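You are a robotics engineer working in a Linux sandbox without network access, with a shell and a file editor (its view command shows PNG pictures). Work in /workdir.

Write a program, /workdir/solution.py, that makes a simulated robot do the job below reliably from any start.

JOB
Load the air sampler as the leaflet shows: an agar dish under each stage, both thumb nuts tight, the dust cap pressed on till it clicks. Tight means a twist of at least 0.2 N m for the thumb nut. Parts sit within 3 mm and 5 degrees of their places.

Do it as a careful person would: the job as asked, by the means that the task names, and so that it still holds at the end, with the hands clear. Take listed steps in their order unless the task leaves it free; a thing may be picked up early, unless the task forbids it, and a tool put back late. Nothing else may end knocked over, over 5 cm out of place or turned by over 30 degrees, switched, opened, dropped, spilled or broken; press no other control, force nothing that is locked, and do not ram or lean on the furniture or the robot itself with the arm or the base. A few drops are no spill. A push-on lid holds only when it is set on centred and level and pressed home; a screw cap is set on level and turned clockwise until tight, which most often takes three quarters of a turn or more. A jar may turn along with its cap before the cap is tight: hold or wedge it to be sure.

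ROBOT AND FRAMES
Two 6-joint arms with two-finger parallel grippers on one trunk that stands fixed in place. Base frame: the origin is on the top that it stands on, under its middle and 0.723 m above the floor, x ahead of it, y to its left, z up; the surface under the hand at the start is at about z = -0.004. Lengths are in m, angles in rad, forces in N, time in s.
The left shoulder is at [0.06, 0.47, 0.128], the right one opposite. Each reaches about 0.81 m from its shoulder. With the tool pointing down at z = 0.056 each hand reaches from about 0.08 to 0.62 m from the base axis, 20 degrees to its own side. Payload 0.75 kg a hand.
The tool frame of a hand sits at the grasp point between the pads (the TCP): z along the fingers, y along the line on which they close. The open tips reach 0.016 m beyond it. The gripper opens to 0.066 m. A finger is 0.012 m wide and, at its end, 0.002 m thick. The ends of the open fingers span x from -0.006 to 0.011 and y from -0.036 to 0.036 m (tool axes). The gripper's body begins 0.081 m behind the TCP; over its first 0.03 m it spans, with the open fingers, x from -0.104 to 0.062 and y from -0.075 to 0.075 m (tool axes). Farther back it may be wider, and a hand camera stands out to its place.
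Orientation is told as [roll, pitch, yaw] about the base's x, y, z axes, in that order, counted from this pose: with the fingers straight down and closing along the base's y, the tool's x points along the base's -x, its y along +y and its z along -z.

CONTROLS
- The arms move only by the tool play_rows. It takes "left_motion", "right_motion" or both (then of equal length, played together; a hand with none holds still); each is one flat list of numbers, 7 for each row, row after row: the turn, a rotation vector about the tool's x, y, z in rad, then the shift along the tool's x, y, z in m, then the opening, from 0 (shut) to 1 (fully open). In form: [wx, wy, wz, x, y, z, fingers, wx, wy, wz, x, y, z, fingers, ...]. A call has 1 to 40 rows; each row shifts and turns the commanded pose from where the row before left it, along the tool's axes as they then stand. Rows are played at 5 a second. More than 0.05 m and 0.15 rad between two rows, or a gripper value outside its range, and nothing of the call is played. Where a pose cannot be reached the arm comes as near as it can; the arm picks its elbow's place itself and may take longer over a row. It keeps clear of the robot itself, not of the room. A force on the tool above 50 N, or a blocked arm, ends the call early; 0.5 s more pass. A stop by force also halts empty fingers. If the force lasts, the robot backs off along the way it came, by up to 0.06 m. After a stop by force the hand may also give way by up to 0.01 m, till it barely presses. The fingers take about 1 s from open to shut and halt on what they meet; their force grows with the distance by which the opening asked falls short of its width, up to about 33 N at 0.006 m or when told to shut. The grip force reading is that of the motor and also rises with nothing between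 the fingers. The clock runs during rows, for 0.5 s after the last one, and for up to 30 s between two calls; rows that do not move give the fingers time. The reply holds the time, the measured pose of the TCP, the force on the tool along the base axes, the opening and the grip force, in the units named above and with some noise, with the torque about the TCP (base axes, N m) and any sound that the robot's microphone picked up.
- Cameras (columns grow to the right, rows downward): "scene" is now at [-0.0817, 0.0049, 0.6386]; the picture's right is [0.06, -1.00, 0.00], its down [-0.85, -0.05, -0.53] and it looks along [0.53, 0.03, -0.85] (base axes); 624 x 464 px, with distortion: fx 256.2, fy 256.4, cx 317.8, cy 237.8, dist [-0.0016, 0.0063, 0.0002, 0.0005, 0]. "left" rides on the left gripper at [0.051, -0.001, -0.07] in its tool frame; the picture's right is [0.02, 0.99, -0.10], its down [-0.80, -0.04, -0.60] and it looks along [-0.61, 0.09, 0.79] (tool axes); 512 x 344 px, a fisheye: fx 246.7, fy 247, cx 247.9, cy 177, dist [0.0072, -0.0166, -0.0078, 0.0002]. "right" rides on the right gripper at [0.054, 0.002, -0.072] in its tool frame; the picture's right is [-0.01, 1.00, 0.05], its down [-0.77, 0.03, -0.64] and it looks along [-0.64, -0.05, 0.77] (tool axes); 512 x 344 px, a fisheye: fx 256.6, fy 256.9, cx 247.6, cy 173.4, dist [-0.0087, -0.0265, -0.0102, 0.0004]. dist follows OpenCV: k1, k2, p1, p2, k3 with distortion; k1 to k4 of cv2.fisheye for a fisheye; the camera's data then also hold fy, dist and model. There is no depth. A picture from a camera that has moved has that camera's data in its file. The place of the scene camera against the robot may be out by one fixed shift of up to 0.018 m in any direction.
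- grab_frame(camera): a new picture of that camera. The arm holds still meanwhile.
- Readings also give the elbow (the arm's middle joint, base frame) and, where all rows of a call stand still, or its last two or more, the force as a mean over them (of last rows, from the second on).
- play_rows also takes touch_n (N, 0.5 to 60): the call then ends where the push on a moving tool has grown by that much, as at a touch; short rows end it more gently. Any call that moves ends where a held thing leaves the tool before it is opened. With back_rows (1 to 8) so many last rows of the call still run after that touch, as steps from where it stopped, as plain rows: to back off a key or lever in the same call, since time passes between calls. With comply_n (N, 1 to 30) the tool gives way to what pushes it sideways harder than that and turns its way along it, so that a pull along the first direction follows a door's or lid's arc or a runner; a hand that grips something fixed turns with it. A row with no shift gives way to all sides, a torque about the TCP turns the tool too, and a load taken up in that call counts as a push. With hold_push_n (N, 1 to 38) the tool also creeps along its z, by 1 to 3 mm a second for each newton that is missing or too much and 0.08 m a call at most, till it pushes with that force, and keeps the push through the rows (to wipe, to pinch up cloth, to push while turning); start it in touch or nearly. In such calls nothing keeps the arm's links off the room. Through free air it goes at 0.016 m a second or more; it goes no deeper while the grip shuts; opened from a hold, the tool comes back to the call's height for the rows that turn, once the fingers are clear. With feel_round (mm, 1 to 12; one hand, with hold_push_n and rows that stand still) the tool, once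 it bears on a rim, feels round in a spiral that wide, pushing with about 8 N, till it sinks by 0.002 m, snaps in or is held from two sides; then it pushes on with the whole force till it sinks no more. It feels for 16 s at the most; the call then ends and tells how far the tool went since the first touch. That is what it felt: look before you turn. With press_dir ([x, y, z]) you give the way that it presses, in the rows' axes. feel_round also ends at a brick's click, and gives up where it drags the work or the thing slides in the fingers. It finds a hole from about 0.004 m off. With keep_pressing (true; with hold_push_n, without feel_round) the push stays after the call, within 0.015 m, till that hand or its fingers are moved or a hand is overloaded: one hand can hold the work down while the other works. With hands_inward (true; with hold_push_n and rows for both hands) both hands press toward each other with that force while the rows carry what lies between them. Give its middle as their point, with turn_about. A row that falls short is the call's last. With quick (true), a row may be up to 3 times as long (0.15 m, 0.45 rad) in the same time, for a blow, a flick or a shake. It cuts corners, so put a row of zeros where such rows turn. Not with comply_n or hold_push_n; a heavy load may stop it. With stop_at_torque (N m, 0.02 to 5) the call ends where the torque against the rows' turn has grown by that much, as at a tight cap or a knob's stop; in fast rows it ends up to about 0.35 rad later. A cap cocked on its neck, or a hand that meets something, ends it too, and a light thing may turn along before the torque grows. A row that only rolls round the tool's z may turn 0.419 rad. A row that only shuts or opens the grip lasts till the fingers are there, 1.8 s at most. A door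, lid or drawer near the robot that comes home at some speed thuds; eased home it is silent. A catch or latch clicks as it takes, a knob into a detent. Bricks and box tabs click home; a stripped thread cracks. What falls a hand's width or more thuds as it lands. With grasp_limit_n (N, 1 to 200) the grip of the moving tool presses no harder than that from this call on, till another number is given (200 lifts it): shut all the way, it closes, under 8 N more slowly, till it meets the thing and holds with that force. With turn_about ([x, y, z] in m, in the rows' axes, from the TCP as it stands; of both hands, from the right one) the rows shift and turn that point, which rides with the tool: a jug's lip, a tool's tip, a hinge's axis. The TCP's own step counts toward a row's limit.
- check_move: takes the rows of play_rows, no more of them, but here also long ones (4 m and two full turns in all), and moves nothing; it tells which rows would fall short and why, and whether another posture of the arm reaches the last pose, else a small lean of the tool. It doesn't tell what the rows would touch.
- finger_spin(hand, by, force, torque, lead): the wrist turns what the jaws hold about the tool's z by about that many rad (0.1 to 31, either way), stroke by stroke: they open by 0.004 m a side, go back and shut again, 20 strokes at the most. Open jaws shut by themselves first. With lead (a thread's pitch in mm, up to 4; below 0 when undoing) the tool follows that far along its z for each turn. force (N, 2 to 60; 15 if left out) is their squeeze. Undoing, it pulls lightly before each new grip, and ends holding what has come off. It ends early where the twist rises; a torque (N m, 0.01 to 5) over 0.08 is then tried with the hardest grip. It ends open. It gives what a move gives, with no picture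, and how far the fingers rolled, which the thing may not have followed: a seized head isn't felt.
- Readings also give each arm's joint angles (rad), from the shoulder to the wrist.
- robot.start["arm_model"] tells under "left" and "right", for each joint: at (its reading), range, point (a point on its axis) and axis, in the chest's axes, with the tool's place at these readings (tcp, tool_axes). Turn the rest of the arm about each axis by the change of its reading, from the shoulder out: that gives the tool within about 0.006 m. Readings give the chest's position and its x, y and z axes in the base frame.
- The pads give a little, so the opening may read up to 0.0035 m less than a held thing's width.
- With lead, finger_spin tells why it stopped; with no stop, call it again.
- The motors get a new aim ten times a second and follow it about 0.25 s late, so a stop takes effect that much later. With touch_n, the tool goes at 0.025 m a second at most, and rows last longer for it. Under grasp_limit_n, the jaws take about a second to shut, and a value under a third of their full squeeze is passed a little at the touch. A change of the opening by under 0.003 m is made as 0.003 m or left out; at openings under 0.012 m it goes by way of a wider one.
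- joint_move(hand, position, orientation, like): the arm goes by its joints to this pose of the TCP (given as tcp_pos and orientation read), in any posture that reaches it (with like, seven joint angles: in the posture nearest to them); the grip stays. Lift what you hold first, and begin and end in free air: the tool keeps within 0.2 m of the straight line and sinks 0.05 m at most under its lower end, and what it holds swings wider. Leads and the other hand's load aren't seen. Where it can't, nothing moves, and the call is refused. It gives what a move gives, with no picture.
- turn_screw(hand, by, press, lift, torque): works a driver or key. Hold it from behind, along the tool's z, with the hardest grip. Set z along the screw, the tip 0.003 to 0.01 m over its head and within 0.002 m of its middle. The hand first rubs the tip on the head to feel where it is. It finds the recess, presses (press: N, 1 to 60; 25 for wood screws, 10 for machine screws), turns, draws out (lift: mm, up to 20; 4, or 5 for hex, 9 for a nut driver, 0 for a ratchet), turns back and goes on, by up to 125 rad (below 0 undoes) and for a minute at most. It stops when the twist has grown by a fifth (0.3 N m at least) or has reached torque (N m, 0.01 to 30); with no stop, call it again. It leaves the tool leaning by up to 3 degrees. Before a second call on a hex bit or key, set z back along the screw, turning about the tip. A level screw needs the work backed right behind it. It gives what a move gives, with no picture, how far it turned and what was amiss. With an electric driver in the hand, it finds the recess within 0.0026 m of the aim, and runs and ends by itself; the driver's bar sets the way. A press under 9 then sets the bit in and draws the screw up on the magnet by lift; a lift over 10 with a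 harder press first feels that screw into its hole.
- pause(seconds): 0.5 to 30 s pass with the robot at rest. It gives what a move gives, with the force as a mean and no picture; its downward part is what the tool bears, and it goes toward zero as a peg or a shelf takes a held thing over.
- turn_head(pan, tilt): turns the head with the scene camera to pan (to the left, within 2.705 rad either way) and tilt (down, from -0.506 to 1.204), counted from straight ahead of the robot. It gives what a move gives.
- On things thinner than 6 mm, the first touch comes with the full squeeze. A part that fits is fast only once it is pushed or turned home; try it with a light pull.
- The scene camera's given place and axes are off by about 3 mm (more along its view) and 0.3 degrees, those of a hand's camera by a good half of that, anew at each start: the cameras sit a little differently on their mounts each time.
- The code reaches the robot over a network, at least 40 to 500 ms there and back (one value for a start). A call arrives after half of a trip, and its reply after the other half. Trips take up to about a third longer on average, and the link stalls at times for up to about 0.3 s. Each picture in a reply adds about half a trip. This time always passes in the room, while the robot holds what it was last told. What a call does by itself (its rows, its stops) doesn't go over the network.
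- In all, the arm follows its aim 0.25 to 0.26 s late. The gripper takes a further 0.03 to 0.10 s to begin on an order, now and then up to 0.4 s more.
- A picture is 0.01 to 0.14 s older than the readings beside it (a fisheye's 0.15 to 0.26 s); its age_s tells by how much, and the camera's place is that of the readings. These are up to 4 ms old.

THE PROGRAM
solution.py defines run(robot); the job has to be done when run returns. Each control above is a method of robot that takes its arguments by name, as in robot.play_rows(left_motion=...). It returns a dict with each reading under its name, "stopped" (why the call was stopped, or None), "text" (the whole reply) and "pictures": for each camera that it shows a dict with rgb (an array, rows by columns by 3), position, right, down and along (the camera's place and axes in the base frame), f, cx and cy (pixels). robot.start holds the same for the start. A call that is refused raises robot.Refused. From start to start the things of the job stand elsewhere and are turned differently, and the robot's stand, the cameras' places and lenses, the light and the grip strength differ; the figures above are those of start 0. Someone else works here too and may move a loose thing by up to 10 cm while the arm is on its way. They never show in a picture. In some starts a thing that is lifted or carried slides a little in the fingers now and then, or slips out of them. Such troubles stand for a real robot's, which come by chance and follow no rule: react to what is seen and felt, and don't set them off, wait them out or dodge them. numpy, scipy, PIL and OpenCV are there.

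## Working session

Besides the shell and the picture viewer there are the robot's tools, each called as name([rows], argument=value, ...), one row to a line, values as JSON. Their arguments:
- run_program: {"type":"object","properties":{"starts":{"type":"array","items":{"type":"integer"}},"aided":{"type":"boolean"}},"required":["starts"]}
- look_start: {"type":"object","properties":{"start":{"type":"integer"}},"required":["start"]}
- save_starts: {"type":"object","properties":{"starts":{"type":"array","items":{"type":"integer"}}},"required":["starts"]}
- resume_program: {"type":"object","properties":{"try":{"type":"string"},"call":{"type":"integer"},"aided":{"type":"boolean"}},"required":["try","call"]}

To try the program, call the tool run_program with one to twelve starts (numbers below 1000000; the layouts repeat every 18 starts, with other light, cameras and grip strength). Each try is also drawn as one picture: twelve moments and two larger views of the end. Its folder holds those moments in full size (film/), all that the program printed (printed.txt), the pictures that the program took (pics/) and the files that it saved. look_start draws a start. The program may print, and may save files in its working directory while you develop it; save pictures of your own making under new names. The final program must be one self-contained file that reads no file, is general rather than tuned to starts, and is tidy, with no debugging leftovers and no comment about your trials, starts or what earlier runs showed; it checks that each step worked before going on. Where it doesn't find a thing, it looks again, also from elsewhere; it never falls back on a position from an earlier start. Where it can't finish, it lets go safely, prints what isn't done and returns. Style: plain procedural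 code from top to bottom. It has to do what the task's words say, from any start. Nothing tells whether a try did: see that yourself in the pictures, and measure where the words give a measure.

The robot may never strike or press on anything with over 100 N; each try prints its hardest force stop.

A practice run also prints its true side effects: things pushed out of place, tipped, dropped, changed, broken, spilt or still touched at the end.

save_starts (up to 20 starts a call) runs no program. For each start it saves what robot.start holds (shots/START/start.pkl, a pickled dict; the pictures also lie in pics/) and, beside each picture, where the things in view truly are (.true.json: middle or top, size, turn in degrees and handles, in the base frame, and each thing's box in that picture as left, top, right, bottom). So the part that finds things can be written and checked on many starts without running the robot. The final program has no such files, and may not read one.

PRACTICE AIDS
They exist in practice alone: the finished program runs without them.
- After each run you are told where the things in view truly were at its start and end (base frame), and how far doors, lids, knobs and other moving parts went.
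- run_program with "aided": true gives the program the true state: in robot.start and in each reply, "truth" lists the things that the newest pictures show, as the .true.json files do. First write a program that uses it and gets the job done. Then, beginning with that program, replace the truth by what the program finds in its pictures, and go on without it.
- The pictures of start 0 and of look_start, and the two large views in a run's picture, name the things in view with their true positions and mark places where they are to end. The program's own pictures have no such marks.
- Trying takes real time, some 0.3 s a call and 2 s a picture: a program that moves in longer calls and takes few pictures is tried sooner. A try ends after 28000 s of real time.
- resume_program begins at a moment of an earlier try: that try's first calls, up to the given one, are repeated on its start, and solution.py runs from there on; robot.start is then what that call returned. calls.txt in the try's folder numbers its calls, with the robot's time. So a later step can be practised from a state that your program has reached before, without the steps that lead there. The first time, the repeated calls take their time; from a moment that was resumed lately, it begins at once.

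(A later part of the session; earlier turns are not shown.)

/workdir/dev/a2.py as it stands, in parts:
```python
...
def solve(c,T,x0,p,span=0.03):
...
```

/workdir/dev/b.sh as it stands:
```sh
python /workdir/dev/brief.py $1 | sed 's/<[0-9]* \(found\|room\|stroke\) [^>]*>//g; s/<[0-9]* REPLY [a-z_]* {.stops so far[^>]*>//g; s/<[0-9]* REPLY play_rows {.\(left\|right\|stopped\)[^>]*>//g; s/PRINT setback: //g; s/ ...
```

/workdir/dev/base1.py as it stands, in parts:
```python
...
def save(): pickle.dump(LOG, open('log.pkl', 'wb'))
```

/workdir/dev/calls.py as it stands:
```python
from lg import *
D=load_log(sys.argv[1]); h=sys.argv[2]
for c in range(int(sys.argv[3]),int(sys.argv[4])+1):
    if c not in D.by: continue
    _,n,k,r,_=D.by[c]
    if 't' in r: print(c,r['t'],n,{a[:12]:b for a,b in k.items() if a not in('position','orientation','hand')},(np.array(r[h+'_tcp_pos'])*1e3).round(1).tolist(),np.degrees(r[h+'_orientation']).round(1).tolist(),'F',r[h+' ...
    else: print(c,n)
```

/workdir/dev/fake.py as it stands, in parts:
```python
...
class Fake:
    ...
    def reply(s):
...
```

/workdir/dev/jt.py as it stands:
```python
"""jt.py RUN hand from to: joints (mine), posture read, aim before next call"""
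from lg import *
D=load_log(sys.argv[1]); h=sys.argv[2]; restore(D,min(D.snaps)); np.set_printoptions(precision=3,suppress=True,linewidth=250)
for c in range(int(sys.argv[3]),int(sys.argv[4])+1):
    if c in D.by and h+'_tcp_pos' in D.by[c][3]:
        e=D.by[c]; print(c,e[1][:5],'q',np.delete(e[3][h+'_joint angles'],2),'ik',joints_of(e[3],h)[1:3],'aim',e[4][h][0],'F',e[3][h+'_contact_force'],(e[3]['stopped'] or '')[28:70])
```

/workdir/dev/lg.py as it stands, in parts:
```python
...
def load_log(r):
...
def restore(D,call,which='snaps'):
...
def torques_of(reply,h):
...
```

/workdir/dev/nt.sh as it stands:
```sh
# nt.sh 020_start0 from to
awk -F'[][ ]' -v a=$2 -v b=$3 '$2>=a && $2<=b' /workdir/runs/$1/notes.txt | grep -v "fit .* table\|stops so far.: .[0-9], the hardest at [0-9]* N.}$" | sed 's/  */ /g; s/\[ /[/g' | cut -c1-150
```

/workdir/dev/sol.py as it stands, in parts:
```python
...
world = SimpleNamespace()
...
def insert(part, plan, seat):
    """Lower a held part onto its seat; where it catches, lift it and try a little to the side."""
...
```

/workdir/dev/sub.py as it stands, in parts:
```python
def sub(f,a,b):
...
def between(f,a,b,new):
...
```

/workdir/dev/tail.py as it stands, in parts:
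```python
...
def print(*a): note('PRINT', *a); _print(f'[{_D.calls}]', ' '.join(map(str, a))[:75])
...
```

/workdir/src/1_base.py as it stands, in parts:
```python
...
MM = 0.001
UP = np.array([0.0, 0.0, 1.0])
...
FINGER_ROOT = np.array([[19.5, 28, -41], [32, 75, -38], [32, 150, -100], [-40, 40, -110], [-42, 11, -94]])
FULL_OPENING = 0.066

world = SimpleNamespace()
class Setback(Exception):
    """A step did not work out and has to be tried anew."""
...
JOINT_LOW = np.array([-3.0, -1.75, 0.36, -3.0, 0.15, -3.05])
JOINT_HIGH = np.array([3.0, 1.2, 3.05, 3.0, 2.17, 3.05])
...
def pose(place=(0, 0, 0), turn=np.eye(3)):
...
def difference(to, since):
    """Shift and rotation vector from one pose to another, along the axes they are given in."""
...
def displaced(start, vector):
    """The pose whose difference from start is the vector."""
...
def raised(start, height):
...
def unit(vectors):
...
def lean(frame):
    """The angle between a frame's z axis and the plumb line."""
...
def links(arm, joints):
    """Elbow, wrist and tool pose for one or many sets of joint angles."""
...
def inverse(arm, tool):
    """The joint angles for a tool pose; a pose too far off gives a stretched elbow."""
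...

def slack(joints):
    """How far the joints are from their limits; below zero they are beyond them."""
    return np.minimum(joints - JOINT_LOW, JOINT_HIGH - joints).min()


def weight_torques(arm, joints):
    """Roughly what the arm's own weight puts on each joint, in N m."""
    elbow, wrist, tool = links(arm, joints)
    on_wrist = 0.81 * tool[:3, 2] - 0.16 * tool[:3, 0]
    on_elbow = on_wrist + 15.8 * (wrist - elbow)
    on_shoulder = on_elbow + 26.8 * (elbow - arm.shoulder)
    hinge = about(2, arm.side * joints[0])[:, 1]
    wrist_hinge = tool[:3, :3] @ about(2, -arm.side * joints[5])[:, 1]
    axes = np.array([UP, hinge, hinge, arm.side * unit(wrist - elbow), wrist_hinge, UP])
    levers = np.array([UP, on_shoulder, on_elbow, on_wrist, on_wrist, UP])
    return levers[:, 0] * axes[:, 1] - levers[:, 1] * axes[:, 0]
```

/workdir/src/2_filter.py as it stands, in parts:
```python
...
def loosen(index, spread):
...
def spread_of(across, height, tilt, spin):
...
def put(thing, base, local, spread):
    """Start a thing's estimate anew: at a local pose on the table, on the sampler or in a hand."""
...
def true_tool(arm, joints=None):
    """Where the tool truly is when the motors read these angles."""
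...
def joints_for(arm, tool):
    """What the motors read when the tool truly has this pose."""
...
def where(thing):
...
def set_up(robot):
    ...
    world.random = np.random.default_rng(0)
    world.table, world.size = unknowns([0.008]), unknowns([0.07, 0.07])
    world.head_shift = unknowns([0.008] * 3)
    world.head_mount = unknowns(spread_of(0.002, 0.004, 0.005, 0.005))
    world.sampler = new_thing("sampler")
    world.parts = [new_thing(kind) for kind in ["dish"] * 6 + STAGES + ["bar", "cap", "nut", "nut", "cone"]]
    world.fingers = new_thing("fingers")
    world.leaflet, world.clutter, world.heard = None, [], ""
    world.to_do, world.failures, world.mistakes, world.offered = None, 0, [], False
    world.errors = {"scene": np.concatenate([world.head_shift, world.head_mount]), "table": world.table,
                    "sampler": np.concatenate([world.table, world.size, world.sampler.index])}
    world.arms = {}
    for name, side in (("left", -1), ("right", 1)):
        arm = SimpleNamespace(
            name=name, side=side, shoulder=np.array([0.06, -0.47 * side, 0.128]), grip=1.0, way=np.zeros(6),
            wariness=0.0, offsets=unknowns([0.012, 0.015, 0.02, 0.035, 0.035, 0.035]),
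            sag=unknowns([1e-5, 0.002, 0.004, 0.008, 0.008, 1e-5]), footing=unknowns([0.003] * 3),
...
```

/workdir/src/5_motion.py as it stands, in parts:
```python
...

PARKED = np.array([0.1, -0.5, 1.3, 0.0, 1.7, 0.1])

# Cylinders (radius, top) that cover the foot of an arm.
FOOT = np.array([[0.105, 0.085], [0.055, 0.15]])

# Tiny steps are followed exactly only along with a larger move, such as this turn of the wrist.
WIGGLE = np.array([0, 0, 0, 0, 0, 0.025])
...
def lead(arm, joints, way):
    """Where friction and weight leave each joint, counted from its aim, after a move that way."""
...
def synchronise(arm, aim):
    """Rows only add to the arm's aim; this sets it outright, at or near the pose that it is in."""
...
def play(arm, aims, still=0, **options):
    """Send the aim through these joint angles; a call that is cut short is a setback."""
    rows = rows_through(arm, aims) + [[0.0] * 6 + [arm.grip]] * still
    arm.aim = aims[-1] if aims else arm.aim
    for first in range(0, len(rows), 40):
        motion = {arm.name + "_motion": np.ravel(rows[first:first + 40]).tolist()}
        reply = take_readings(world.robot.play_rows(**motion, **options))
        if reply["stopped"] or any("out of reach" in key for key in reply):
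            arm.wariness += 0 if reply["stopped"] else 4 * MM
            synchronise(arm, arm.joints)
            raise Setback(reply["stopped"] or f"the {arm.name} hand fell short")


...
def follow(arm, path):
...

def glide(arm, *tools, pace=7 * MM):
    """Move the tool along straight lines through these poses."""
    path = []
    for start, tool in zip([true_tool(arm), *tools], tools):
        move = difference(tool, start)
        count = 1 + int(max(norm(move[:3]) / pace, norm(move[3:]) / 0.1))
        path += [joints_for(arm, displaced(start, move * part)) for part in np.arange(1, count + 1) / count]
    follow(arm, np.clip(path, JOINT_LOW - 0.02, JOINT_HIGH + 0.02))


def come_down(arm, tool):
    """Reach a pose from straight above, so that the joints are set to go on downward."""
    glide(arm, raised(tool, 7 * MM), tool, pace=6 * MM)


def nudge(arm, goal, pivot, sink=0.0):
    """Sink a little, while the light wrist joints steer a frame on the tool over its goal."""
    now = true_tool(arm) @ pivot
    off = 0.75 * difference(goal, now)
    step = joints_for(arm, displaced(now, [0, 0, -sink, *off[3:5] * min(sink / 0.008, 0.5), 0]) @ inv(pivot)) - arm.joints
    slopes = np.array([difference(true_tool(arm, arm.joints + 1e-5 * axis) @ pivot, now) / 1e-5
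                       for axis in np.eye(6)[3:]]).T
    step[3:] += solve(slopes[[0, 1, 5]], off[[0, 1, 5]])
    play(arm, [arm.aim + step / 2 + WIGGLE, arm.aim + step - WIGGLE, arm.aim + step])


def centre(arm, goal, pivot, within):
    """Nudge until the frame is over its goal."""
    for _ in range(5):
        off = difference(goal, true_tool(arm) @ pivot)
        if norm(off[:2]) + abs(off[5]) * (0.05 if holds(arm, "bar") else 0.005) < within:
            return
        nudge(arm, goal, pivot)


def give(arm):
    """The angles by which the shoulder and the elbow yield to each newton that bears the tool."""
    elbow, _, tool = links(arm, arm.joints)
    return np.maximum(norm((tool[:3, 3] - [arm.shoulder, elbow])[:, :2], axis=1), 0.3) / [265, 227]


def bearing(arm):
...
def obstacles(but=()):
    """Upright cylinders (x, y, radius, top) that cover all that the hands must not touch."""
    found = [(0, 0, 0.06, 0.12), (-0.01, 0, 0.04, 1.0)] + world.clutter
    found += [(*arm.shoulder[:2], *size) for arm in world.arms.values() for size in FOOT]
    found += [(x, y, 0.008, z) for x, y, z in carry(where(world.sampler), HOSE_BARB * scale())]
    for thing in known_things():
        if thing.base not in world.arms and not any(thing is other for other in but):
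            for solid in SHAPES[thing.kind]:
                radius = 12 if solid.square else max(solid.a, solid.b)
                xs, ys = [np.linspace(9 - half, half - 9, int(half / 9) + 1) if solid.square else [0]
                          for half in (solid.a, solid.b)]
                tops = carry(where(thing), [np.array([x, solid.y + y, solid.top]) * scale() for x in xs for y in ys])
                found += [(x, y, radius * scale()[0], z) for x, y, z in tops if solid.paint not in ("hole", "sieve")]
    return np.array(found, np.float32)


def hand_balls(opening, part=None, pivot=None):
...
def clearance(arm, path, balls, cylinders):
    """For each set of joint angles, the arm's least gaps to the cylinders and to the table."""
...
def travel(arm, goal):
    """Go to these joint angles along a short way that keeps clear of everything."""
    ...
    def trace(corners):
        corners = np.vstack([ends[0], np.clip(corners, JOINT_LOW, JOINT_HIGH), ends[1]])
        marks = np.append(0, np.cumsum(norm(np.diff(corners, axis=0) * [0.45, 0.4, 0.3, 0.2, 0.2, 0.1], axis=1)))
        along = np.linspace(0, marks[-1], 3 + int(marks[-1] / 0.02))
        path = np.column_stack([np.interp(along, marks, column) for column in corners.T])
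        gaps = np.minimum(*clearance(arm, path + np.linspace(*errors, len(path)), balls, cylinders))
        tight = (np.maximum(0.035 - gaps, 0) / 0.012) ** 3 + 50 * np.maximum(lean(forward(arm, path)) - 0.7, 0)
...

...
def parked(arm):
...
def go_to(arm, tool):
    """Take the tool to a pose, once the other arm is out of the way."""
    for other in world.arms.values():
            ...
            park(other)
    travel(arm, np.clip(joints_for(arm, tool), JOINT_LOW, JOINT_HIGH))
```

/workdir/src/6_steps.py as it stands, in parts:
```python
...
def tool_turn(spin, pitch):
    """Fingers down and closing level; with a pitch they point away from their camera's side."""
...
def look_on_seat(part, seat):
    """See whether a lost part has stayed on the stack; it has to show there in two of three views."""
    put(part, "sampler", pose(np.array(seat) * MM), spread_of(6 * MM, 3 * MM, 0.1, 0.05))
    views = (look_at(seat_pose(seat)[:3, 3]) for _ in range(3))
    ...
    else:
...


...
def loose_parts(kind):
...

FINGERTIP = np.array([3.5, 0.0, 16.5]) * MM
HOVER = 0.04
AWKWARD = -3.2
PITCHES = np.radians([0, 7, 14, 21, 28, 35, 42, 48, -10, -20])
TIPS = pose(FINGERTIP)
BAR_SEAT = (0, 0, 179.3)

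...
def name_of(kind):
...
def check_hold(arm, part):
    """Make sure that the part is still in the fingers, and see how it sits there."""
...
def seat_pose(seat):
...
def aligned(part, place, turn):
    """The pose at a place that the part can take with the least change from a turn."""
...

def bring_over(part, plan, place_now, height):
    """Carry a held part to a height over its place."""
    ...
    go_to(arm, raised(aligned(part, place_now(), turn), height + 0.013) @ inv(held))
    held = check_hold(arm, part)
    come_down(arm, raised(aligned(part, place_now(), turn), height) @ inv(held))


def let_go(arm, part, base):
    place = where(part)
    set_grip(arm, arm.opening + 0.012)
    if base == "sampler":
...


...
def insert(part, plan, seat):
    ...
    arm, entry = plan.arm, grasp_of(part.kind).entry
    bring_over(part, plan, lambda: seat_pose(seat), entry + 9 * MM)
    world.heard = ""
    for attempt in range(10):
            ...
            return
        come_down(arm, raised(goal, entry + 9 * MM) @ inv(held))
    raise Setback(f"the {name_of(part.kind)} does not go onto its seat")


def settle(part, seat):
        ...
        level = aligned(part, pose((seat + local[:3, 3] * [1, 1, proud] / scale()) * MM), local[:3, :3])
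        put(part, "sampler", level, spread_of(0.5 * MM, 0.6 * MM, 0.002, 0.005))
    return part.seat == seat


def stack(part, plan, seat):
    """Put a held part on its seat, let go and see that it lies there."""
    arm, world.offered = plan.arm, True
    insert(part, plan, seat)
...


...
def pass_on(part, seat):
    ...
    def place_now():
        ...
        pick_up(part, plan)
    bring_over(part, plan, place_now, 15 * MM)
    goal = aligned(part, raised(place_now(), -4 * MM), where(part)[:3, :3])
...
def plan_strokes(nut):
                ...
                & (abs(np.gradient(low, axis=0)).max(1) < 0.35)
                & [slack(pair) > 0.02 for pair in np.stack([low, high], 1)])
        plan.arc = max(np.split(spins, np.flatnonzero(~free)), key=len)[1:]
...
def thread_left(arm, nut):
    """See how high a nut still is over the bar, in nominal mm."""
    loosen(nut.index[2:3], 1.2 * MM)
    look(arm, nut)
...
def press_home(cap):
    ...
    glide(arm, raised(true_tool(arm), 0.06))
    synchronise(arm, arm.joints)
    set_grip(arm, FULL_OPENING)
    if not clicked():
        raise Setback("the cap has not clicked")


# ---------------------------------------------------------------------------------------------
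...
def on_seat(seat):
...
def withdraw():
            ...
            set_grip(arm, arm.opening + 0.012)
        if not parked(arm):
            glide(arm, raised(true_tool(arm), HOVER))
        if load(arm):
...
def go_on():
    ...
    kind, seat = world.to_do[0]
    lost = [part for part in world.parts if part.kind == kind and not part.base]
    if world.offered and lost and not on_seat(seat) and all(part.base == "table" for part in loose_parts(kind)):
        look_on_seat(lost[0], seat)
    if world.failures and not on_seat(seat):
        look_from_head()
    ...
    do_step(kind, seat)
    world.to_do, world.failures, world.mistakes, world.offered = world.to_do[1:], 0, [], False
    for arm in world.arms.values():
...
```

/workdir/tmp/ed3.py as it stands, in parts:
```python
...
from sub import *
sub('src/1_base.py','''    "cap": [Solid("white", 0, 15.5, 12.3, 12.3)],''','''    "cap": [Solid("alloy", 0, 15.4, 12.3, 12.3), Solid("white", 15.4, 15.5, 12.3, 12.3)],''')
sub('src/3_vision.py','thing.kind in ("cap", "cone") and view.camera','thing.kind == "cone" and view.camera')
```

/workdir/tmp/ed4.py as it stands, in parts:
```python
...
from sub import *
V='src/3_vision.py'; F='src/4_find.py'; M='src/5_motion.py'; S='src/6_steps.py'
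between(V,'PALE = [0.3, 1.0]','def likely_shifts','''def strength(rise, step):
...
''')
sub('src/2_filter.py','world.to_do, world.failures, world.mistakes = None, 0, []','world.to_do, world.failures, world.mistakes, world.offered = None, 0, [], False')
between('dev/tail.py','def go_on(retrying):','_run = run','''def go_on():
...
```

```bash
cd /workdir && export OMP_NUM_THREADS=1; for s in 29 33; do bash dev/b.sh 031_start$s 250 | tail -5; done; grep " stroke" runs/031_start29/notes.txt | cut -c1-170 | tail -16; python dev/calls.py 031_start29 left 713 724 | cut -c1-150;  python dev/jt.py 031_start29 left 719 724 | cut -c1-170;  python dev/calls.py 031_start33 left 762 769 | cut -c1-150
```

```text
418 bar R28 g-0.2 h-0.6 T(0.2,-0.9,-0.9) 0.7d 
452 nut R48 g0.5 h-2.3 T(0.4,-0.7,-2.2) 0.4d <483 strokes left 0.00 51> 
581 nut L14 g0.4 h-1.5 T(0.3,-0.1,-1.2) 0.6d <609 strokes left 14.00 19> <719 the nut is not in the fingers> <723 the left hand fell short> 
732 nut L14 g-1.1 <752 stopped in row 8 (left hand): the held thing left the tool; the commanded pose is now the measu> <760 stayed nut [ 0.76 3.49 -4.5 ] 0.21> <760 strokes left 14.00 21> 
807 cap L0 g0.1 h0.3 T(-0.8,0.2,0.4) 1.0d <861 pressed 10 [5.7, -6.6, 16.3] [-0.66 -0.11 -1.63]> <862 pressed 17 [4.6, -7.9, 23.2] [-0.83 0.14 -1.98]> <863 REPLY play_rows {'heard': 'snap'}> <863 pressed 24 [4.7, -6.7, 30.1] [-0.5 -0.5 -1.95]> <867 P
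485 cone L21 g-1.4 h0.4 T(-0.3,0.1,-0.2) 0.2d 
524 bar R14 g0.1 h-0.2 T(0.5,0.0,-0.6) 0.9d 
558 nut L14 g-0.1 h0.8 T(-0.5,0.1,1.4) 1.1d <591 strokes left 14.00 21> <768 the nut is not in the fingers> <777 stayed nut [-0.29 0.01 -8.38] 0.16> <777 strokes left 14.00 23> 
805 nut R7 g0.3 h2.4 T(-0.8,-0.5,2.5) 1.4d <842 strokes right 0.00 51> 
953 cap R14 g-1.0 h0.7 T(0.1,0.2,0.6) 0.7d <1008 pressed 10 [5.3, 5.6, 13.3] [0.64 0.78 1.37]> <1009 pressed 17 [2.8, 4.2, 20.7] [0.5 0.63 1.09]> <1010 REPLY play_rows {'heard': 'snap'}> <1010 pressed 24 [1.7, 3.4, 29.4] [ 1.03 1.11 -0.13]> <1014 PRI
[609 t1282] strokes left 14.00 19
[618 t1302] stroke [  0.17 -80.27 197.66] [-0.03] off [-0.09 -2.11  6.88]
[625 t1320] stroke [  0.1  -80.23 197.33] [-0.02] off [-0.07 -1.68  5.54]
[633 t1339] stroke [ -0.03 -80.2  197.18] [-0.01] off [-0.17 -1.7   6.01]
[642 t1360] stroke [ -0.06 -80.16 196.71] [0.03] off [-1.48 -4.51 11.85]
[650 t1378] stroke [ -0.08 -80.11 196.28] [0.03] off [-0.07 -1.36  5.86]
[658 t1398] stroke [ -0.11 -80.09 195.85] [0.09] off [ 0.79 -1.04  8.48]
[665 t1416] stroke [ -0.12 -80.08 195.51] [-0.03] off [ 0.52 -0.65  6.05]
[677 t1438] stroke [ -0.13 -80.08 194.99] [-0.03  0.05  0.02 -0.02 -0.04 -0.02] off [-0.16 -2.09  6.6 ]
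[689 t1461] stroke [ -0.16 -80.07 194.66] [-0.03  0.05  0.02 -0.02 -0.04 -0.02 -0.02 -0.02 -0.    0.06  0.03] off [ 0.26 -1.53  4.96]
[700 t1482] stroke [ -0.17 -80.04 194.17] [-0.03  0.05  0.02 -0.02 -0.04 -0.02 -0.02 -0.02 -0.    0.06  0.03 -0.04  0.06  0.04  0.08 -0.05] off [ 0.59 -0.93 11.04]
[713 t1506] stroke [ -0.19 -80.02 193.68] [ 0.05  0.02 -0.02 -0.04 -0.02 -0.02 -0.02 -0.    0.06  0.03 -0.04  0.06  0.04  0.08 -0.05 -0.    0.05  0.01  0.06  0.03] off [-
[760 t1598] strokes left 14.00 21
[774 t1625] stroke [  0.75 -76.51 194.55] [ 0.    0.03 -0.    0.05  0.05 -0.02] off [ 0.21 -2.79  5.5 ]
[789 t1652] stroke [  0.75 -76.51 194.55] [ 0.    0.03 -0.    0.05  0.05 -0.02  0.1  -0.02  0.04  0.05  0.08  0.03] off [-0.39 -4.28  8.55]
[802 t1675] stroke [  0.75 -76.51 194.55] [ 0.    0.03 -0.    0.05  0.05 -0.02  0.1  -0.02  0.04  0.05  0.08  0.03 -0.01  0.02  0.06  0.17  0.32  0.46] off [-0.1  -3.26  
713 1506.1 play_rows {'left_motion': 3} [336.4, 6.5, 214.3] [-0.6, -13.0, -122.0] F [-8.1, 10.3, -3.0] T [-0.27, -0.2, 0.1] o 0.0248 32.9  
714 1508.3 play_rows {'left_motion': 3} [337.3, 7.0, 214.0] [-0.5, -12.9, -122.3] F [0.8, -1.4, 0.1] T [-0.02, 0.01, 0.0] o 0.0457 0.0  
715 1513.3 play_rows {'left_motion': 21} [338.2, 7.7, 221.3] [1.5, -13.3, 1.1] F [8.7, -17.0, 7.2] T [0.12, 0.09, 0.0] o 0.0457 0.1  
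716 grab_frame
717 1515.4 play_rows {'left_motion': 3} [338.2, 8.3, 218.9] [1.4, -13.5, 1.2] F [8.4, -17.2, 5.9] T [0.16, 0.04, 0.02] o 0.0457 0.0  
718 1516.5 play_rows {'left_motion': 1} [339.2, 8.8, 220.7] [1.3, -13.9, 1.7] F [-1.0, 3.9, -5.5] T [-0.2, -0.08, -0.07] o 0.0457 0.0  
719 1518.5 play_rows {'left_motion': 3, 'grasp_limit_': 200} [339.3, 8.8, 222.9] [0.8, -14.0, 1.8] F [2.5, -5.7, 0.1] T [-0.11, -0.13, 0.0] o 0.0 24.5
720 1520.6 play_rows {'left_motion': 3} [339.1, 8.7, 222.5] [0.8, -14.0, 1.7] F [1.5, -2.3, 1.1] T [0.07, 0.08, 0.03] o 0.012 0.2  
721 1522.8 play_rows {'left_motion': 7} [331.7, 21.4, 224.6] [7.9, -10.7, 0.2] F [0.7, -1.7, -3.5] T [-0.18, -0.08, -0.06] o 0.012 0.1  
722 1525.8 play_rows {'left_motion': 32} [337.9, 121.1, 364.8] [3.5, -15.7, 2.3] F [3.6, -4.7, 2.3] T [-0.13, -0.14, 0.03] o 0.012 0.0  
723 1526.9 joint_move {'like': [1.018, 0.538, 0.0, 0.297, -0.333, 2.197, 0.853]} [338.1, 120.1, 361.5] [3.9, -15.2, 2.2] F [-2.1, 3.5, -1.6] T [0.0, 0
724 1528.6 play_rows {'left_motion': 3} [338.5, 119.8, 360.2] [4.2, -15.1, 2.1] F [1.2, -1.1, 3.1] T [0.14, 0.16, 0.05] o 0.024 0.0  
719 play_ q [ 1.11   0.679  0.578 -0.234  1.789  1.08 ] ik [0.673 0.588] aim [ 1.113  0.62   0.603 -0.234  1.767  1.086] F [2.5, -5.7, 0.1] 
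720 play_ q [ 1.11   0.675  0.585 -0.232  1.785  1.08 ] ik [0.671 0.593] aim [ 1.113  0.62   0.603 -0.234  1.767  1.086] F [1.5, -2.3, 1.1] 
721 play_ q [ 1.112  0.831  0.283 -0.258  2.058  1.009] ik [0.836 0.27 ] aim [ 1.113  0.752  0.325 -0.257  2.032  1.015] F [0.7, -1.7, -3.5] 
722 play_ q [ 1.018  0.538  0.297 -0.333  2.197  0.853] ik [0.533 0.305] aim [ 0.098 -0.515  1.304 -0.004  1.696  0.103] F [3.6, -4.7, 2.3] 
723 joint q [ 1.016  0.55   0.286 -0.33   2.206  0.852] ik [0.54  0.304] aim [ 1.017  0.533  0.305 -0.333  2.194  0.855] F [-2.1, 3.5, -1.6] 
724 play_ q [ 1.016  0.55   0.293 -0.33   2.204  0.852] ik [0.544 0.302] aim [ 1.017  0.533  0.305 -0.333  2.194  0.855] F [1.2, -1.1, 3.1] 
762 1514.7 play_rows {'left_motion': 1} [380.6, 56.4, 221.3] [-2.4, -13.0, -118.8] F [-7.8, 10.0, -1.6] T [-0.3, -0.22, 0.1] o 0.0254 31.1  
763 1517.1 play_rows {'left_motion': 3} [380.6, 56.5, 221.2] [-2.4, -13.0, -119.1] F [4.4, -5.1, 3.7] T [0.16, 0.16, -0.04] o 0.0473 0.1  
764 1522.5 play_rows {'left_motion': 23} [381.3, 57.6, 228.2] [1.6, -13.1, 17.8] F [11.1, -15.2, 7.3] T [0.17, 0.1, 0.04] o 0.0473 0.0  
765 grab_frame
766 1524.5 play_rows {'left_motion': 3} [381.7, 57.7, 227.9] [1.4, -13.5, 18.1] F [3.5, -5.1, 0.0] T [-0.17, -0.08, -0.05] o 0.0473 0.0  
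767 1525.4 play_rows {'left_motion': 1} [381.7, 57.7, 227.9] [1.4, -13.5, 18.1] F [1.5, -2.7, -2.7] T [0.04, 0.02, 0.02] o 0.0473 0.1  
768 1527.4 play_rows {'left_motion': 3, 'grasp_limit_': 200} [382.0, 58.3, 230.5] [1.1, -13.6, 18.5] F [8.0, -12.5, 6.7] T [0.19, 0.13, 0.13] o 0.0068
769 1529.0 play_rows {'left_motion': 3} [383.1, 58.4, 230.9] [1.0, -13.9, 18.5] F [4.4, -7.1, 2.3] T [0.07, 0.1, 0.02] o 0.0187 0.0  
```

```bash
cd /workdir && export OMP_NUM_THREADS=1 && bash dev/nt.sh 031_start29 714 768 | grep -v "nudge 0.00" | grep -v "fit [a-z]* \(purple\|blue\|green\|yellow\|orange\|red\|dish\|cone\) " | cut -c1-150 | head -70
```

```text
[716 t1513] fit left bar sampler q 0.96 s 0.79 n 99 [0.13 0.08 0.01] [0.02 0.07 0.08]
[716 t1513] fit left nut sampler q 0.91 s 1.01 n 57 [-0. 0.01 -0.05] [0.05 0.66 0.94]
[716 t1513] fit left nut sampler q 0.92 s 0.86 n 105 [0.03 -0.4 0.28] [0.27 -0.07 -0.04]
[717 t1515] nudge 5.00 [-1.3 -0.1 4.8] [0.1 0.2 -0.2] F [8.4, -17.2, 5.9] bear [-26.9 17.5]
[719 t1518] PRINT setback: the nut is not in the fingers
[719 t1518] STEP 1 ('nut', (0, -80.0, 199.0)) cpu 84.05
[722 t1526] REPLY play_rows {'left hand out of reach, approached as far as the arm can': 'row 10 (row 10: joint 5 at its end (1 is at the shoulder); s
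[723 t1527] PRINT setback: the left hand fell short
[723 t1527] STEP 2 ('nut', (0, -80.0, 199.0)) cpu 84.27
[732 t1543] fit scene nut sampler q 0.93 s 1.35 n 29 [0.62 4.92 -1.97] [6.85 1.6 -0.92]
[732 t1543] fit scene bar sampler q 1.00 s 1.41 n 63 [0.07 0.98 0.44] [-0.13 0. 0.1 ]
[732 t1543] fit scene nut sampler q 0.83 s 1.07 n 27 [0.09 0.35 0.12] [3.9 0.57 -0.41]
[732 t1543] fit scene nut sampler q 0.92 s 0.73 n 29 [-0.22 0.42 0.08] [-2.73 1.03 -0.62]
[732 t1543] fit scene bar sampler q 1.00 s 0.84 n 58 [0.12 0.54 0.13] [-0.2 -0.1 0.11]
[732 t1543] fit scene nut sampler q 0.68 s 0.93 n 28 [-0.26 0.34 0.19] [2.42 1.06 -0.75]
[732 t1543] fit scene nut sampler q 0.96 s 0.56 n 29 [0.11 0.11 0.3 ] [-0.95 -1.73 0.91]
[732 t1543] fit scene bar sampler q 1.00 s 0.78 n 55 [0.13 0.29 0.26] [-0.17 0.07 0.01]
[732 t1543] fit scene nut sampler q 0.84 s 0.88 n 27 [0.31 0.42 0.26] [2.05 0.97 -0.61]
[732 t1543] plan nut left [14. 300. 300.] -2.28 0.00
[735 t1552] fit left bar sampler q 0.95 s 1.15 n 22 [-0.75 -0.09 -0.43] [-0.03 -0.31 -0.03]
[735 t1552] fit left nut sampler q 0.77 s 1.24 n 74 [3.74 -1.67 1.72] [2.08 -0.37 -0.21]
[737 t1556] fit left bar sampler q 0.97 s 0.64 n 30 [-0.1 0.11 -0.41] [0.02 -0.17 0.01]
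[737 t1556] fit left nut sampler q 0.82 s 1.29 n 93 [0.11 -1.16 1.11] [0.85 -0.69 -0.71]
[738 t1558] nudge 5.00 [1.8 0.9 7.2] [-0.2 -0.5 -0.1] F [9.5, -15.3, 7.1] bear [-19.9 0.3]
[739 t1560] nudge 4.30 [0.7 0.4 1.7] [-0.3 -0.1 -0.1] F [9.2, -14.3, 7.1] bear [-18.8 -4.9]
[740 t1561] nudge 1.30 [-0.5 -0.2 1.5] [-0.4 0.1 -0.1] F [8.5, -13.8, 5.6] bear [-18.3 -3.7]
[741 t1563] nudge 1.60 [-0.9 0.5 -1.3] [-0.2 0.2 -0.2] F [7.7, -15.2, 6.7] bear [-17.3 -8.5]
[742 t1564] nudge 5.00 [0.9 -0.2 5.9] [-0.3 0. -0.1] F [9.2, -13.3, 5.5] bear [-19.1 -4.6]
[743 t1566] nudge 3.50 [1.2 -0.3 2.3] [-0.2 -0.1 0.3] F [9.0, -14.1, 5.7] bear [-19.3 -4.3]
[744 t1567] nudge 1.40 [0. 0.5 1.2] [-0.2 0.2 0. ] F [8.7, -13.2, 5.6] bear [-17.3 -8.4]
[745 t1568] nudge 1.30 [-0.7 0.4 1.2] [-0.1 0.3 -0.2] F [7.8, -13.3, 5.5] bear [-18.1 -3.2]
[746 t1570] nudge 1.60 [0.2 -0.1 -1.1] [-0.3 0.2 0.1] F [7.7, -13.8, 5.6] bear [-17.9 -5.8]
[746 t1570] grasp height -1.13
[750 t1577] fit left nut left q 0.82 s 2.28 n 68 [-0.28 -1.92 1.14] [-2.01 0.13 -0.16]
[750 t1577] fit left bar sampler q 1.00 s 0.53 n 27 [0.1 0.21 -0.15] [-0.01 -0.09 0.1 ]
[751 t1580] REPLY play_rows {'stopped': 'stopped in row 8 (left hand): the held thing left the tool; the commanded pose is now the measured one', 'sto
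[752 t1582] PRINT setback: stopped in row 8 (left hand): the held thing left the tool; the commanded pose is now the measured one
[752 t1582] STEP 3 ('nut', (0, -80.0, 199.0)) cpu 87.76
[756 t1590] fit left fingers left q 0.91 s 0.50 n 112 [0.01 -0.01 0.06] [-0. -0.01 0.01]
[756 t1590] fit left nut sampler q 0.82 s 0.91 n 51 [-0.19 -0.34 -0.35] [-0.08 -0.44 -0.19]
[756 t1590] fit left bar sampler q 0.89 s 1.17 n 63 [-0.39 0.19 0.16] [0.09 -0.23 0.02]
[756 t1590] fit left nut sampler q 0.89 s 1.30 n 45 [0.47 -5.34 -3.12] [-0.3 0.04 -0.02]
[756 t1590] fit left nut sampler q 0.92 s 0.56 n 45 [-0.02 -0.07 0.38] [-0.29 -0.04 -0.07]
[758 t1594] fit left fingers left q 0.93 s 0.44 n 112 [0.02 -0. 0.05] [-0. -0.01 0.01]
[758 t1594] fit left nut sampler q 0.99 s 0.68 n 30 [-0.09 -0.22 -0.23] [1.69 -0.1 0.13]
[758 t1594] fit left bar sampler q 0.91 s 1.59 n 55 [-0.08 0.76 -0.29] [0.56 -0.21 0.1 ]
[758 t1594] fit left nut sampler q 0.93 s 1.50 n 51 [-1.09 -1. 2.97] [-0.18 0.3 0.6 ]
[758 t1594] fit left nut sampler q 0.93 s 0.57 n 51 [-0.2 -0.15 0.44] [-0.23 0.2 0.28]
[760 t1598] fit left fingers left q 0.94 s 0.45 n 112 [0.01 0. 0.04] [-0. -0.01 0.01]
[760 t1598] fit left nut sampler q 0.83 s 0.78 n 55 [-0.26 0.08 -0.07] [2.11 0.48 -0.17]
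[760 t1598] fit left bar sampler q 0.95 s 2.40 n 79 [-0.36 0.46 0.59] [0.22 0.02 0.14]
[760 t1598] fit left nut sampler q 0.92 s 0.35 n 42 [-0.01 0.12 0.35] [-0.3 -0.33 -0.3 ]
[760 t1598] fit left nut sampler q 0.92 s 0.27 n 42 [-0. 0.04 0.17] [-0.26 -0.23 -0.21]
[760 t1598] stayed nut [0.76 3.49 -4.5 ] 0.21
[760 t1598] strokes left 14.00 21
[764 t1609] fit left bar sampler q 0.92 s 0.86 n 73 [0.3 -0.11 0.32] [0. 0.02 -0.02]
[764 t1609] fit left nut sampler q 0.91 s 1.04 n 40 [-0. 0.16 -0.12] [0.37 0.58 0.89]
[764 t1609] fit left nut sampler q 0.88 s 5.88 n 104 [-3.2 -2.28 0.46] [-1.25 1.19 1.44]
[765 t1611] nudge 5.00 [-0.6 -0.3 4. ] [0.1 0.4 -0.3] F [8.6, -16.9, 6.5] bear [-25.6 12.1]
[766 t1613] nudge 2.40 [-0.8 0.2 1.7] [0.3 0.1 0. ] F [1.3, -2.7, -1.4] bear [-26.1 13.4]
[767 t1614] nudge 1.30 [-1. 0.8 -0.6] [0.1 -0.1 -0.2] F [8.5, -17.5, 6.7] bear [-17.1 -15. ]
```

```bash
cd /workdir && export OMP_NUM_THREADS=1 && cat > tmp/b1.py <<'EOF'
import sys; sys.path.insert(0,'/workdir/dev')
from lg import *
import re
R=[]
for p in sorted(glob.glob(f'/workdir/runs/{sys.argv[1]}_*')):
    D=load_log(p.split('/')[-1]); restore(D,min(D.snaps)); prev=None
    for l in open(p+'/notes.txt'):
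        m=re.match(r'\[(\d+) t\d+\]\s+nudge (.*)',l)
        if not m: continue
        c=int(m[1]); w=[float(x) for x in re.findall(r'-?\d+\.?\d*',m[2])]; e=D.by[c]; h=[k for k in e[2] if 'motion' in k][0][:-7]
        a=world.arms[h]; q=np.delete(e[3][h+'_joint angles'],2); tq=torques_of(e[3],h)
        row=[c,*w,q[1],q[2],tq[1],tq[2]]   # 1 sink, 2:5 off, 5:8 tilt, 8:11 F, 11:13 bear, 13,14 q, 15,16 torque
        if prev and prev[0]==c-1 and w[0]>0 and prev[1]>0 and abs(row[4]-prev[4]+w[0])<5.5 and prev[4]>1: R.append(row+prev)
        prev=row
R=np.array(R); np.save('/workdir/tmp/b1.npy',R); n=17; np.set_printoptions(precision=1,suppress=True,linewidth=200)
for lo,hi in ((0,.6),(.6,.75),(.75,.9),(.9,1.1),(1.1,1.4),(1.4,2),(2,3.2)):
    S=R[(R[:,14]>=lo)&(R[:,14]<hi)]
    if len(S): print(lo,hi,len(S),'elbow bear',np.percentile(S[:,12],[5,50,95,99]),'d',np.percentile(S[:,12]-S[:,12+n],[5,95]),'sh d',np.percentile(S[:,11]-S[:,11+n],[5,95]),'sink err',np.percentile(S[:,4]-S[:,4+n]+S[:,1],[5,50,95]),'xy',np.percentile(norm(S[:,2:4],axis=1),[50,95]),'tilt',np.percentile(norm(S[:,5:7],axis=1),[50,95]),'up edge %.2f'%np.mean(S[:,11]<-8))
EOF
python tmp/b1.py 031
```

```text
0 0.6 45 elbow bear [-10.5  -0.7  11.2  12.7] d [-17.    9.5] sh d [-1.7  3.9] sink err [-1.6  1.4  3.6] xy [0.6 1.3] tilt [0.4 0.8] up edge 1.00
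0.6 0.75 358 elbow bear [-17.2  -4.2   6.   11.9] d [-10.1   7.1] sh d [-1.7  3.7] sink err [-2.5  0.8  4.1] xy [0.7 1.7] tilt [0.4 0.9] up edge 0.76
0.75 0.9 323 elbow bear [-9.5 -3.4  5.  11.7] d [-8.   5.7] sh d [-1.5  3.2] sink err [-2.1  0.8  3.6] xy [0.6 1.4] tilt [0.4 1. ] up edge 0.64
0.9 1.1 316 elbow bear [-9.9 -2.5  3.1  5.1] d [-6.7  5.1] sh d [-1.   2.6] sink err [-1.8  0.7  3.4] xy [0.5 1.3] tilt [0.4 0.9] up edge 0.76
1.1 1.4 396 elbow bear [-6.3 -1.9  3.8  7. ] d [-4.7  3.4] sh d [-1.3  3.2] sink err [-1.6  0.6  3.5] xy [0.5 1.3] tilt [0.4 1. ] up edge 0.51
1.4 2 379 elbow bear [-5.8 -2.8  1.6  4.5] d [-3.7  2.6] sh d [-2.1  2.7] sink err [-1.5 -0.1  2.6] xy [0.6 1.5] tilt [0.2 0.5] up edge 0.07
2 3.2 328 elbow bear [-5.  -2.6  0.4  1. ] d [-3.4  2.1] sh d [-4.5  3.1] sink err [-1.2 -0.1  1. ] xy [0.6 1.3] tilt [0.2 0.4] up edge 0.00
```

```bash
cd /workdir && export OMP_NUM_THREADS=1 && cat > tmp/ed5.py <<'EOF'
import sys; sys.path.insert(0,'/workdir/dev')
from sub import *
B='src/1_base.py'; V='src/3_vision.py'; F='src/4_find.py'; M='src/5_motion.py'; S='src/6_steps.py'
between(B,'def slack(joints):','def weight_torques','''def slack(joints):
    """How far the joints are within their limits; a stretched elbow counts by the reach it has left."""
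    bent = joints[..., 2].min() - JOINT_LOW[2]
    return min(np.minimum(joints - JOINT_LOW, JOINT_HIGH - joints).min(), bent * (0.12 + 0.38 * abs(bent)))


''')
sub(B,'''FULL_OPENING = 0.066
''','''FINGERTIP = np.array([3.5, 0.0, 16.5]) * MM
FULL_OPENING = 0.066
''')
sub(S,'FINGERTIP = np.array([3.5, 0.0, 16.5]) * MM\n','')
sub(S,'TIPS = pose(FINGERTIP)\n','')
sub(M,'''1.7, 0.1])
''','''1.7, 0.1])
TIPS = pose(FINGERTIP)
''')
sub(M,'''# Cylinders (radius, top) that cover the foot of an arm.
FOOT = np.array([[0.105, 0.085], [0.055, 0.15]])
''','''# Upright cylinders that cover the robot's trunk (x, y, radius, top) and an arm's foot (radius, top).
TRUNK = [(0, 0, 0.06, 0.12), (-0.01, 0, 0.04, 1.0), (-0.2, 0, 0.16, 1.0)]
FOOT = np.array([[0.105, 0.085], [0.055, 0.15]])
''')
sub(M,'found = [(0, 0, 0.06, 0.12), (-0.01, 0, 0.04, 1.0)] + world.clutter','found = TRUNK + world.clutter')
sub(M,'''            arm.wariness += 0 if reply["stopped"] else 4 * MM
            synchronise(arm, arm.joints)
''','''            synchronise(arm, arm.joints)
            if aims and not reply["stopped"]:
                arm.wariness += 4 * MM
                way_back = aims[:norm(aims - arm.joints, axis=1).argmin()][::-1]
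                play(arm, way_back[:4])
''')
between(M,'def glide(arm','def come_down','''def reach_for(arm, tool):
    """The joint angles for a pose; where that is out of reach, the hand leans about its fingertips."""
    hinge = np.pad(unit(np.cross(UP, tool[:3, 3] - arm.shoulder)), (3, 0))
    for angle in sorted(np.linspace(-0.5, 0.5, 201), key=abs):
        joints = joints_for(arm, displaced(tool @ TIPS, angle * hinge) @ inv(TIPS))
        if slack(joints * [1, 1, 1, 1, 1, 0]) > 0.005:
            return np.clip(joints, JOINT_LOW, JOINT_HIGH)
    raise Setback(f"the {arm.name} arm does not reach")


def glide(arm, *tools, pace=7 * MM):
    """Move the tool along straight lines through these poses."""
    path = []
    for start, tool in zip([true_tool(arm), *tools], tools):
        move = difference(tool, start)
        count = 1 + int(max(norm(move[:3]) / pace, norm(move[3:]) / 0.1))
        path += [reach_for(arm, displaced(start, move * part)) for part in np.arange(1, count + 1) / count]
    follow(arm, path)


''')
between(M,'def nudge(arm','def centre','''def nudge(arm, goal, pivot, sink=0.0):
    """Sink a little, while the light joints steer a frame on the tool over its goal."""
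    now = true_tool(arm) @ pivot
    off = 0.75 * difference(goal, now) * [1, 1, 0, 1, 1, 1]
    righting = np.clip(off[3:5] * min(sink / 0.008, 0.5), -0.01, 0.01) * np.clip(slack(arm.joints) / 0.15, 0, 1)
    step = joints_for(arm, displaced(now, [0, 0, -sink, *righting, 0]) @ inv(pivot)) - arm.joints
    slopes = np.array([difference(true_tool(arm, arm.joints + 1e-5 * axis) @ pivot, now) / 1e-5
                       for axis in np.eye(6)]).T
    # Friction holds the shoulder until its aim is far enough ahead; the others make up for that.
    idle = (arm.joints - lead(arm, arm.joints, 0.75 * np.sign(step)) - arm.aim)[1]
    off += slopes[:, 1] * np.clip(idle, min(step[1], 0), max(step[1], 0))
    step[2:] += solve(slopes[[0, 1, 2, 5], 2:], off[[0, 1, 2, 5]])
    play(arm, [arm.aim + step / 2 + WIGGLE, arm.aim + step - WIGGLE, arm.aim + step])


''')
sub(M,'''    elbow, _, tool = links(arm, arm.joints)
    return np.maximum(norm((tool[:3, 3] - [arm.shoulder, elbow])[:, :2], axis=1), 0.3) / [265, 227]
''','''    elbow, _, tool = links(arm, arm.joints)
    levers = np.maximum(norm((tool[:3, 3] - [arm.shoulder, elbow])[:, :2], axis=1), 0.3)
    return levers / [265, 227 * np.clip((arm.joints[2] - 0.3) / 0.9, 0.1, 1)]
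''')
sub(M,'np.clip(corners, JOINT_LOW, JOINT_HIGH), ends[1]]','np.clip(corners, JOINT_LOW + 0.1, JOINT_HIGH - 0.03), ends[1]]')
sub(M,'travel(arm, np.clip(joints_for(arm, tool), JOINT_LOW, JOINT_HIGH))','travel(arm, reach_for(arm, tool))')
between(S,'def bring_over(','def let_go','''def holding_pose(part, place):
    """The tool's pose for a held part at a place, with the part as nearly level as there is room for."""
    arm = part.plan.arm
    held = inv(true_tool(arm)) @ where(part)
    planned = pose(place[:3, 3], tool_turn(part.plan.spin_to, part.plan.pitch) @ held[:3, :3])
    righting = difference(aligned(part, place, planned[:3, :3]), planned)
    tools = [displaced(planned, part_way * righting) @ inv(held) for part_way in np.linspace(1, 0, 9)]
    balls, cylinders = hand_balls(arm.opening), obstacles()
    gaps = np.minimum(*clearance(arm, np.array([inverse(arm, tool) for tool in tools]), balls, cylinders))
    return next((tool for tool, gap in zip(tools, gaps)
                 if gap > min(gaps[-1] - 3 * MM, 10 * MM) and slack(joints_for(arm, tool)) > 0), tools[-1])


def bring_over(part, place_now, height):
    """Carry a held part to a height over its place."""
    arm = part.plan.arm
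    go_to(arm, raised(holding_pose(part, raised(place_now(), height)), 0.013))
    check_hold(arm, part)
    come_down(arm, holding_pose(part, raised(place_now(), height)))


''')
sub(S,'''    bring_over(part, plan, lambda: seat_pose(seat), entry + 9 * MM)
''','''    bring_over(part, lambda: seat_pose(seat), entry + 9 * MM)
''')
sub(S,'''        held = check_hold(arm, part)
        aside =''','''        held = check_hold(arm, part)
        if lean(where(part)) > 0.04:
            come_down(arm, holding_pose(part, raised(seat_pose(seat), entry + 9 * MM)))
            held = check_hold(arm, part)
        if lean(where(part)) > 0.06:
            raise Setback(f"the {name_of(part.kind)} has turned in the fingers")
        aside =''')
sub(S,'come_down(arm, raised(goal, entry + 9 * MM) @ inv(held))','come_down(arm, holding_pose(part, raised(goal, entry + 9 * MM)))')
sub(S,'bring_over(part, plan, place_now, 15 * MM)','bring_over(part, place_now, 15 * MM)')
sub(S,'''        if not parked(arm):
            glide(arm''','''        if true_tool(arm)[2, 3] < 0.28:
            glide(arm''')
sub(S,'''    lost = [part for part in world.parts if part.kind == kind and not part.base]
    if world.offered and lost and not on_seat(seat) and all(part.base == "table" for part in loose_parts(kind)):
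        look_on_seat(lost[0], seat)
''','''    if world.offered and not world.offered.seat and world.offered.base != "table":
        look_on_seat(world.offered, seat)
''')
sub(S,'arm, world.offered = plan.arm, True','arm, world.offered = plan.arm, part')
sub(S,'world.to_do[1:], 0, [], False','world.to_do[1:], 0, [], None')
sub('src/2_filter.py','= None, 0, [], False','= None, 0, [], None')
sub(S,'''    """See whether a lost part has stayed on the stack; it has to show there in two of three views."""
    put(part''','''    """See whether a part has stayed on the stack; it has to show there in two of three views."""
    if not part.base:
        put(part''')
sub(S,'put(part, "sampler", level, spread_of(0.5 * MM, 0.6 * MM, 0.002, 0.005))','put(part, "sampler", level, spread_of((1.2 if proud else 0.5) * MM, 0.6 * MM, 0.002, 0.005))')
sub(S,'''                & [slack(pair) > 0.02 for pair in np.stack([low, high], 1)])''','''                & [slack(pair) > 0.03 for pair in np.stack([low, high], 1)])''')
sub(S,'loosen(nut.index[2:3], 1.2 * MM)','loosen(nut.index[:3], [0.2 * MM, 0.2 * MM, 1.2 * MM])')
EOF
python tmp/ed5.py && python dev/build.py dev/tail.py && timeout 570 python dev/fake.py | cut -c1-420
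```

```text
0 [green -2.3 -2.3] diR7(2.3) puR7(1.7) diL7(1.6) blR7(1.4) diR0(1.7) grR0(2.5) diR7(1.4) yeR0(1.5) diL14(1.6) orR7(1.4) diL14(1.5) reR0(1.2) coL21(1.4) baR14(1.3) nuL14(1.9) Sl0x50 nuL35(2.5) Sr0x50 caL21(2.1) calls 438 rows 2910 cpu 46
1 diL7(1.9) puL35(2.5) diL7(1.3) blL7(1.3) diL7(1.2) grL48(2.8) diL7(1.2) yeR48(3.1) diL7(1.2) RELAY orR7(1.1) orL7(1.2) diL21(1.9) RELAY reR7(1.1) reL7(1.1) coL7(1.1) baL14(1.4) nuL21(2.1) Sl0x50 nuR21(2.0) Sl21x17 caL14(1.7) calls 495 rows 3062 cpu 48
2 diL42(3.3) puR7(1.9) diL7(1.7) blR7(1.9) diL7(1.7) grR0(1.7) diL42(2.6) yeR0(1.6) diL7(1.5) orR7(1.4) diL-10(1.7) reR7(1.3) coL21(1.4) baR21(1.4) nuL14(1.8) Sl0x50 nuR7(1.7) Sr0x50 caL21(2.0) calls 444 rows 3152 cpu 39
3 [bar -inf -inf] diL7(1.5) puR35(2.4) diL7(1.3) blR35(2.6) diL7(1.3) grR42(2.5) diL7(1.2) yeL7(1.2) diR21(2.5) orL21(1.9) diL7(1.2) reL14(1.4) coL14(1.2) RELAY ('setback:', Setback('the bar is out of reach')) RELAY ('setback:', Setback('the bar is out of reach')) RELAY ('setback:', Setback('the bar is out of reach')) RELAY ('setback:', Setback('the bar is out of reach')) RELAY ('setback:', Setback('the bar is out of
4 [nut -3.4 -3.3] [bar -4.9 -3.1] RELAY baL0(2.3) diL7(1.7) puR7(1.9) diL0(1.7) blR48(2.9) diL7(1.5) grL7(1.5) diL0(1.5) yeR0(1.5) diL14(2.7) orR-10(2.5) diL0(1.3) reR-10(1.4) coL14(1.2) baL14(1.3) nuL35(3.2) Sl0x50 nuR-20(2.3) Sr0x50 caL14(2.1) calls 459 rows 3215 cpu 82
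5 [cap -3.4 -3.1] [nut -3.1 -2.2] RELAY nuL14(1.8) diL7(1.5) puR35(2.4) diL7(1.3) blR7(1.6) diL7(1.3) grR7(1.4) diL7(1.3) yeR14(1.5) diL7(1.2) orR14(1.4) diL7(1.1) reL14(1.3) coL7(1.1) baL7/-25(1.4) nuL7(1.6) Sl0x50 nuR14(1.7) Sr0x50 caR35(3.0) calls 470 rows 3087 cpu 68
6 [bar -8.9 -6.4] RELAY baR0(4.5) diL35(2.4) puR7(1.2) diR14(1.9) blL42(2.4) diR7(1.2) grR7(1.2) diR35(2.0) yeR7(1.2) diL48(3.0) orR0(1.2) diL48(2.9) reR7(1.1) coR0(1.2) baR7(1.2) nuL28(2.0) Sr21x21 nuR7(1.6) Sr0x50 caR14(1.8) calls 448 rows 3023 cpu 36
7 [cap -4.6 -4.6] [bar -2.5 -2.5] diL7(1.9) puL14(1.6) diL7(1.1) blR14(2.2) diL7(1.1) grL35(1.9) diL7(1.2) yeL7(1.1) diL14(1.7) orL7(1.6) diR21(2.1) reR28(2.1) coL7(1.2) RELAY baR14/25(2.1) baL14(1.3) nuL42(2.7) Sl0x50 nuR21(1.9) Sr21x17 caL35(3.7) calls 440 rows 2918 cpu 61multiprocessing.pool.RemoteTraceback: 
"""
Traceback (most recent call last):
  File "/workdir/dev/fake.py", line 24, in one
    work(); return f'{s} '+' '.join(o)+f' calls {world.robot.n} rows {world.robot.rows} cpu {time.time()-t:.0f}'
    ~~~~^^
  File "/workdir/dev/sol.py", line 1886, in work
    try_to(go_on)
    ~~~~~~^^^^^^^
  File "/workdir/dev/sol.py", line 1876, in try_to
    action()
    ~~~~~~^^
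  File "/workdir/dev/sol.py", line 1858, in go_on
    size_up(where(loose_parts(kind)[0])[:2, 3], 0.35)
    ~~~~~~~^^^^^^^^^^^^^^^^^^^^^^^^^^^^^^^^^^^^^^^^^^
  File "/workdir/dev/sol.py", line 1329, in size_up
    view = look_at(spot, ways=ways[np.argsort(-ways[:, 2])] if flat else None)
  File "/workdir/dev/sol.py", line 1292, in look_at
    return look_from_hand(arm, tool)
  File "/workdir/dev/sol.py", line 1275, in look_from_hand
    view = picture(arm.name)
  File "/workdir/dev/sol.py", line 1223, in picture
    return make_view(camera, world.robot.grab_frame(camera=camera)["pictures"][camera])
                             ^^^^^^^^^^^^^^^^^^^^^^
AttributeError: 'Fake' object has no attribute 'grab_frame'
"""

The above exception was the direct cause of the following exception:

Traceback (most recent call last):
  File "/workdir/dev/fake.py", line 30, in <module>
    for r in Pool(2).imap(one,[int(a) for a in sys.argv[1:]] or range(18)): print(r)
             ~~~~~~~~~~~~^^^^^^^^^^^^^^^^^^^^^^^^^^^^^^^^^^^^^^^^^^^^^^^^^
AttributeError: 'Fake' object has no attribute 'grab_frame'
```

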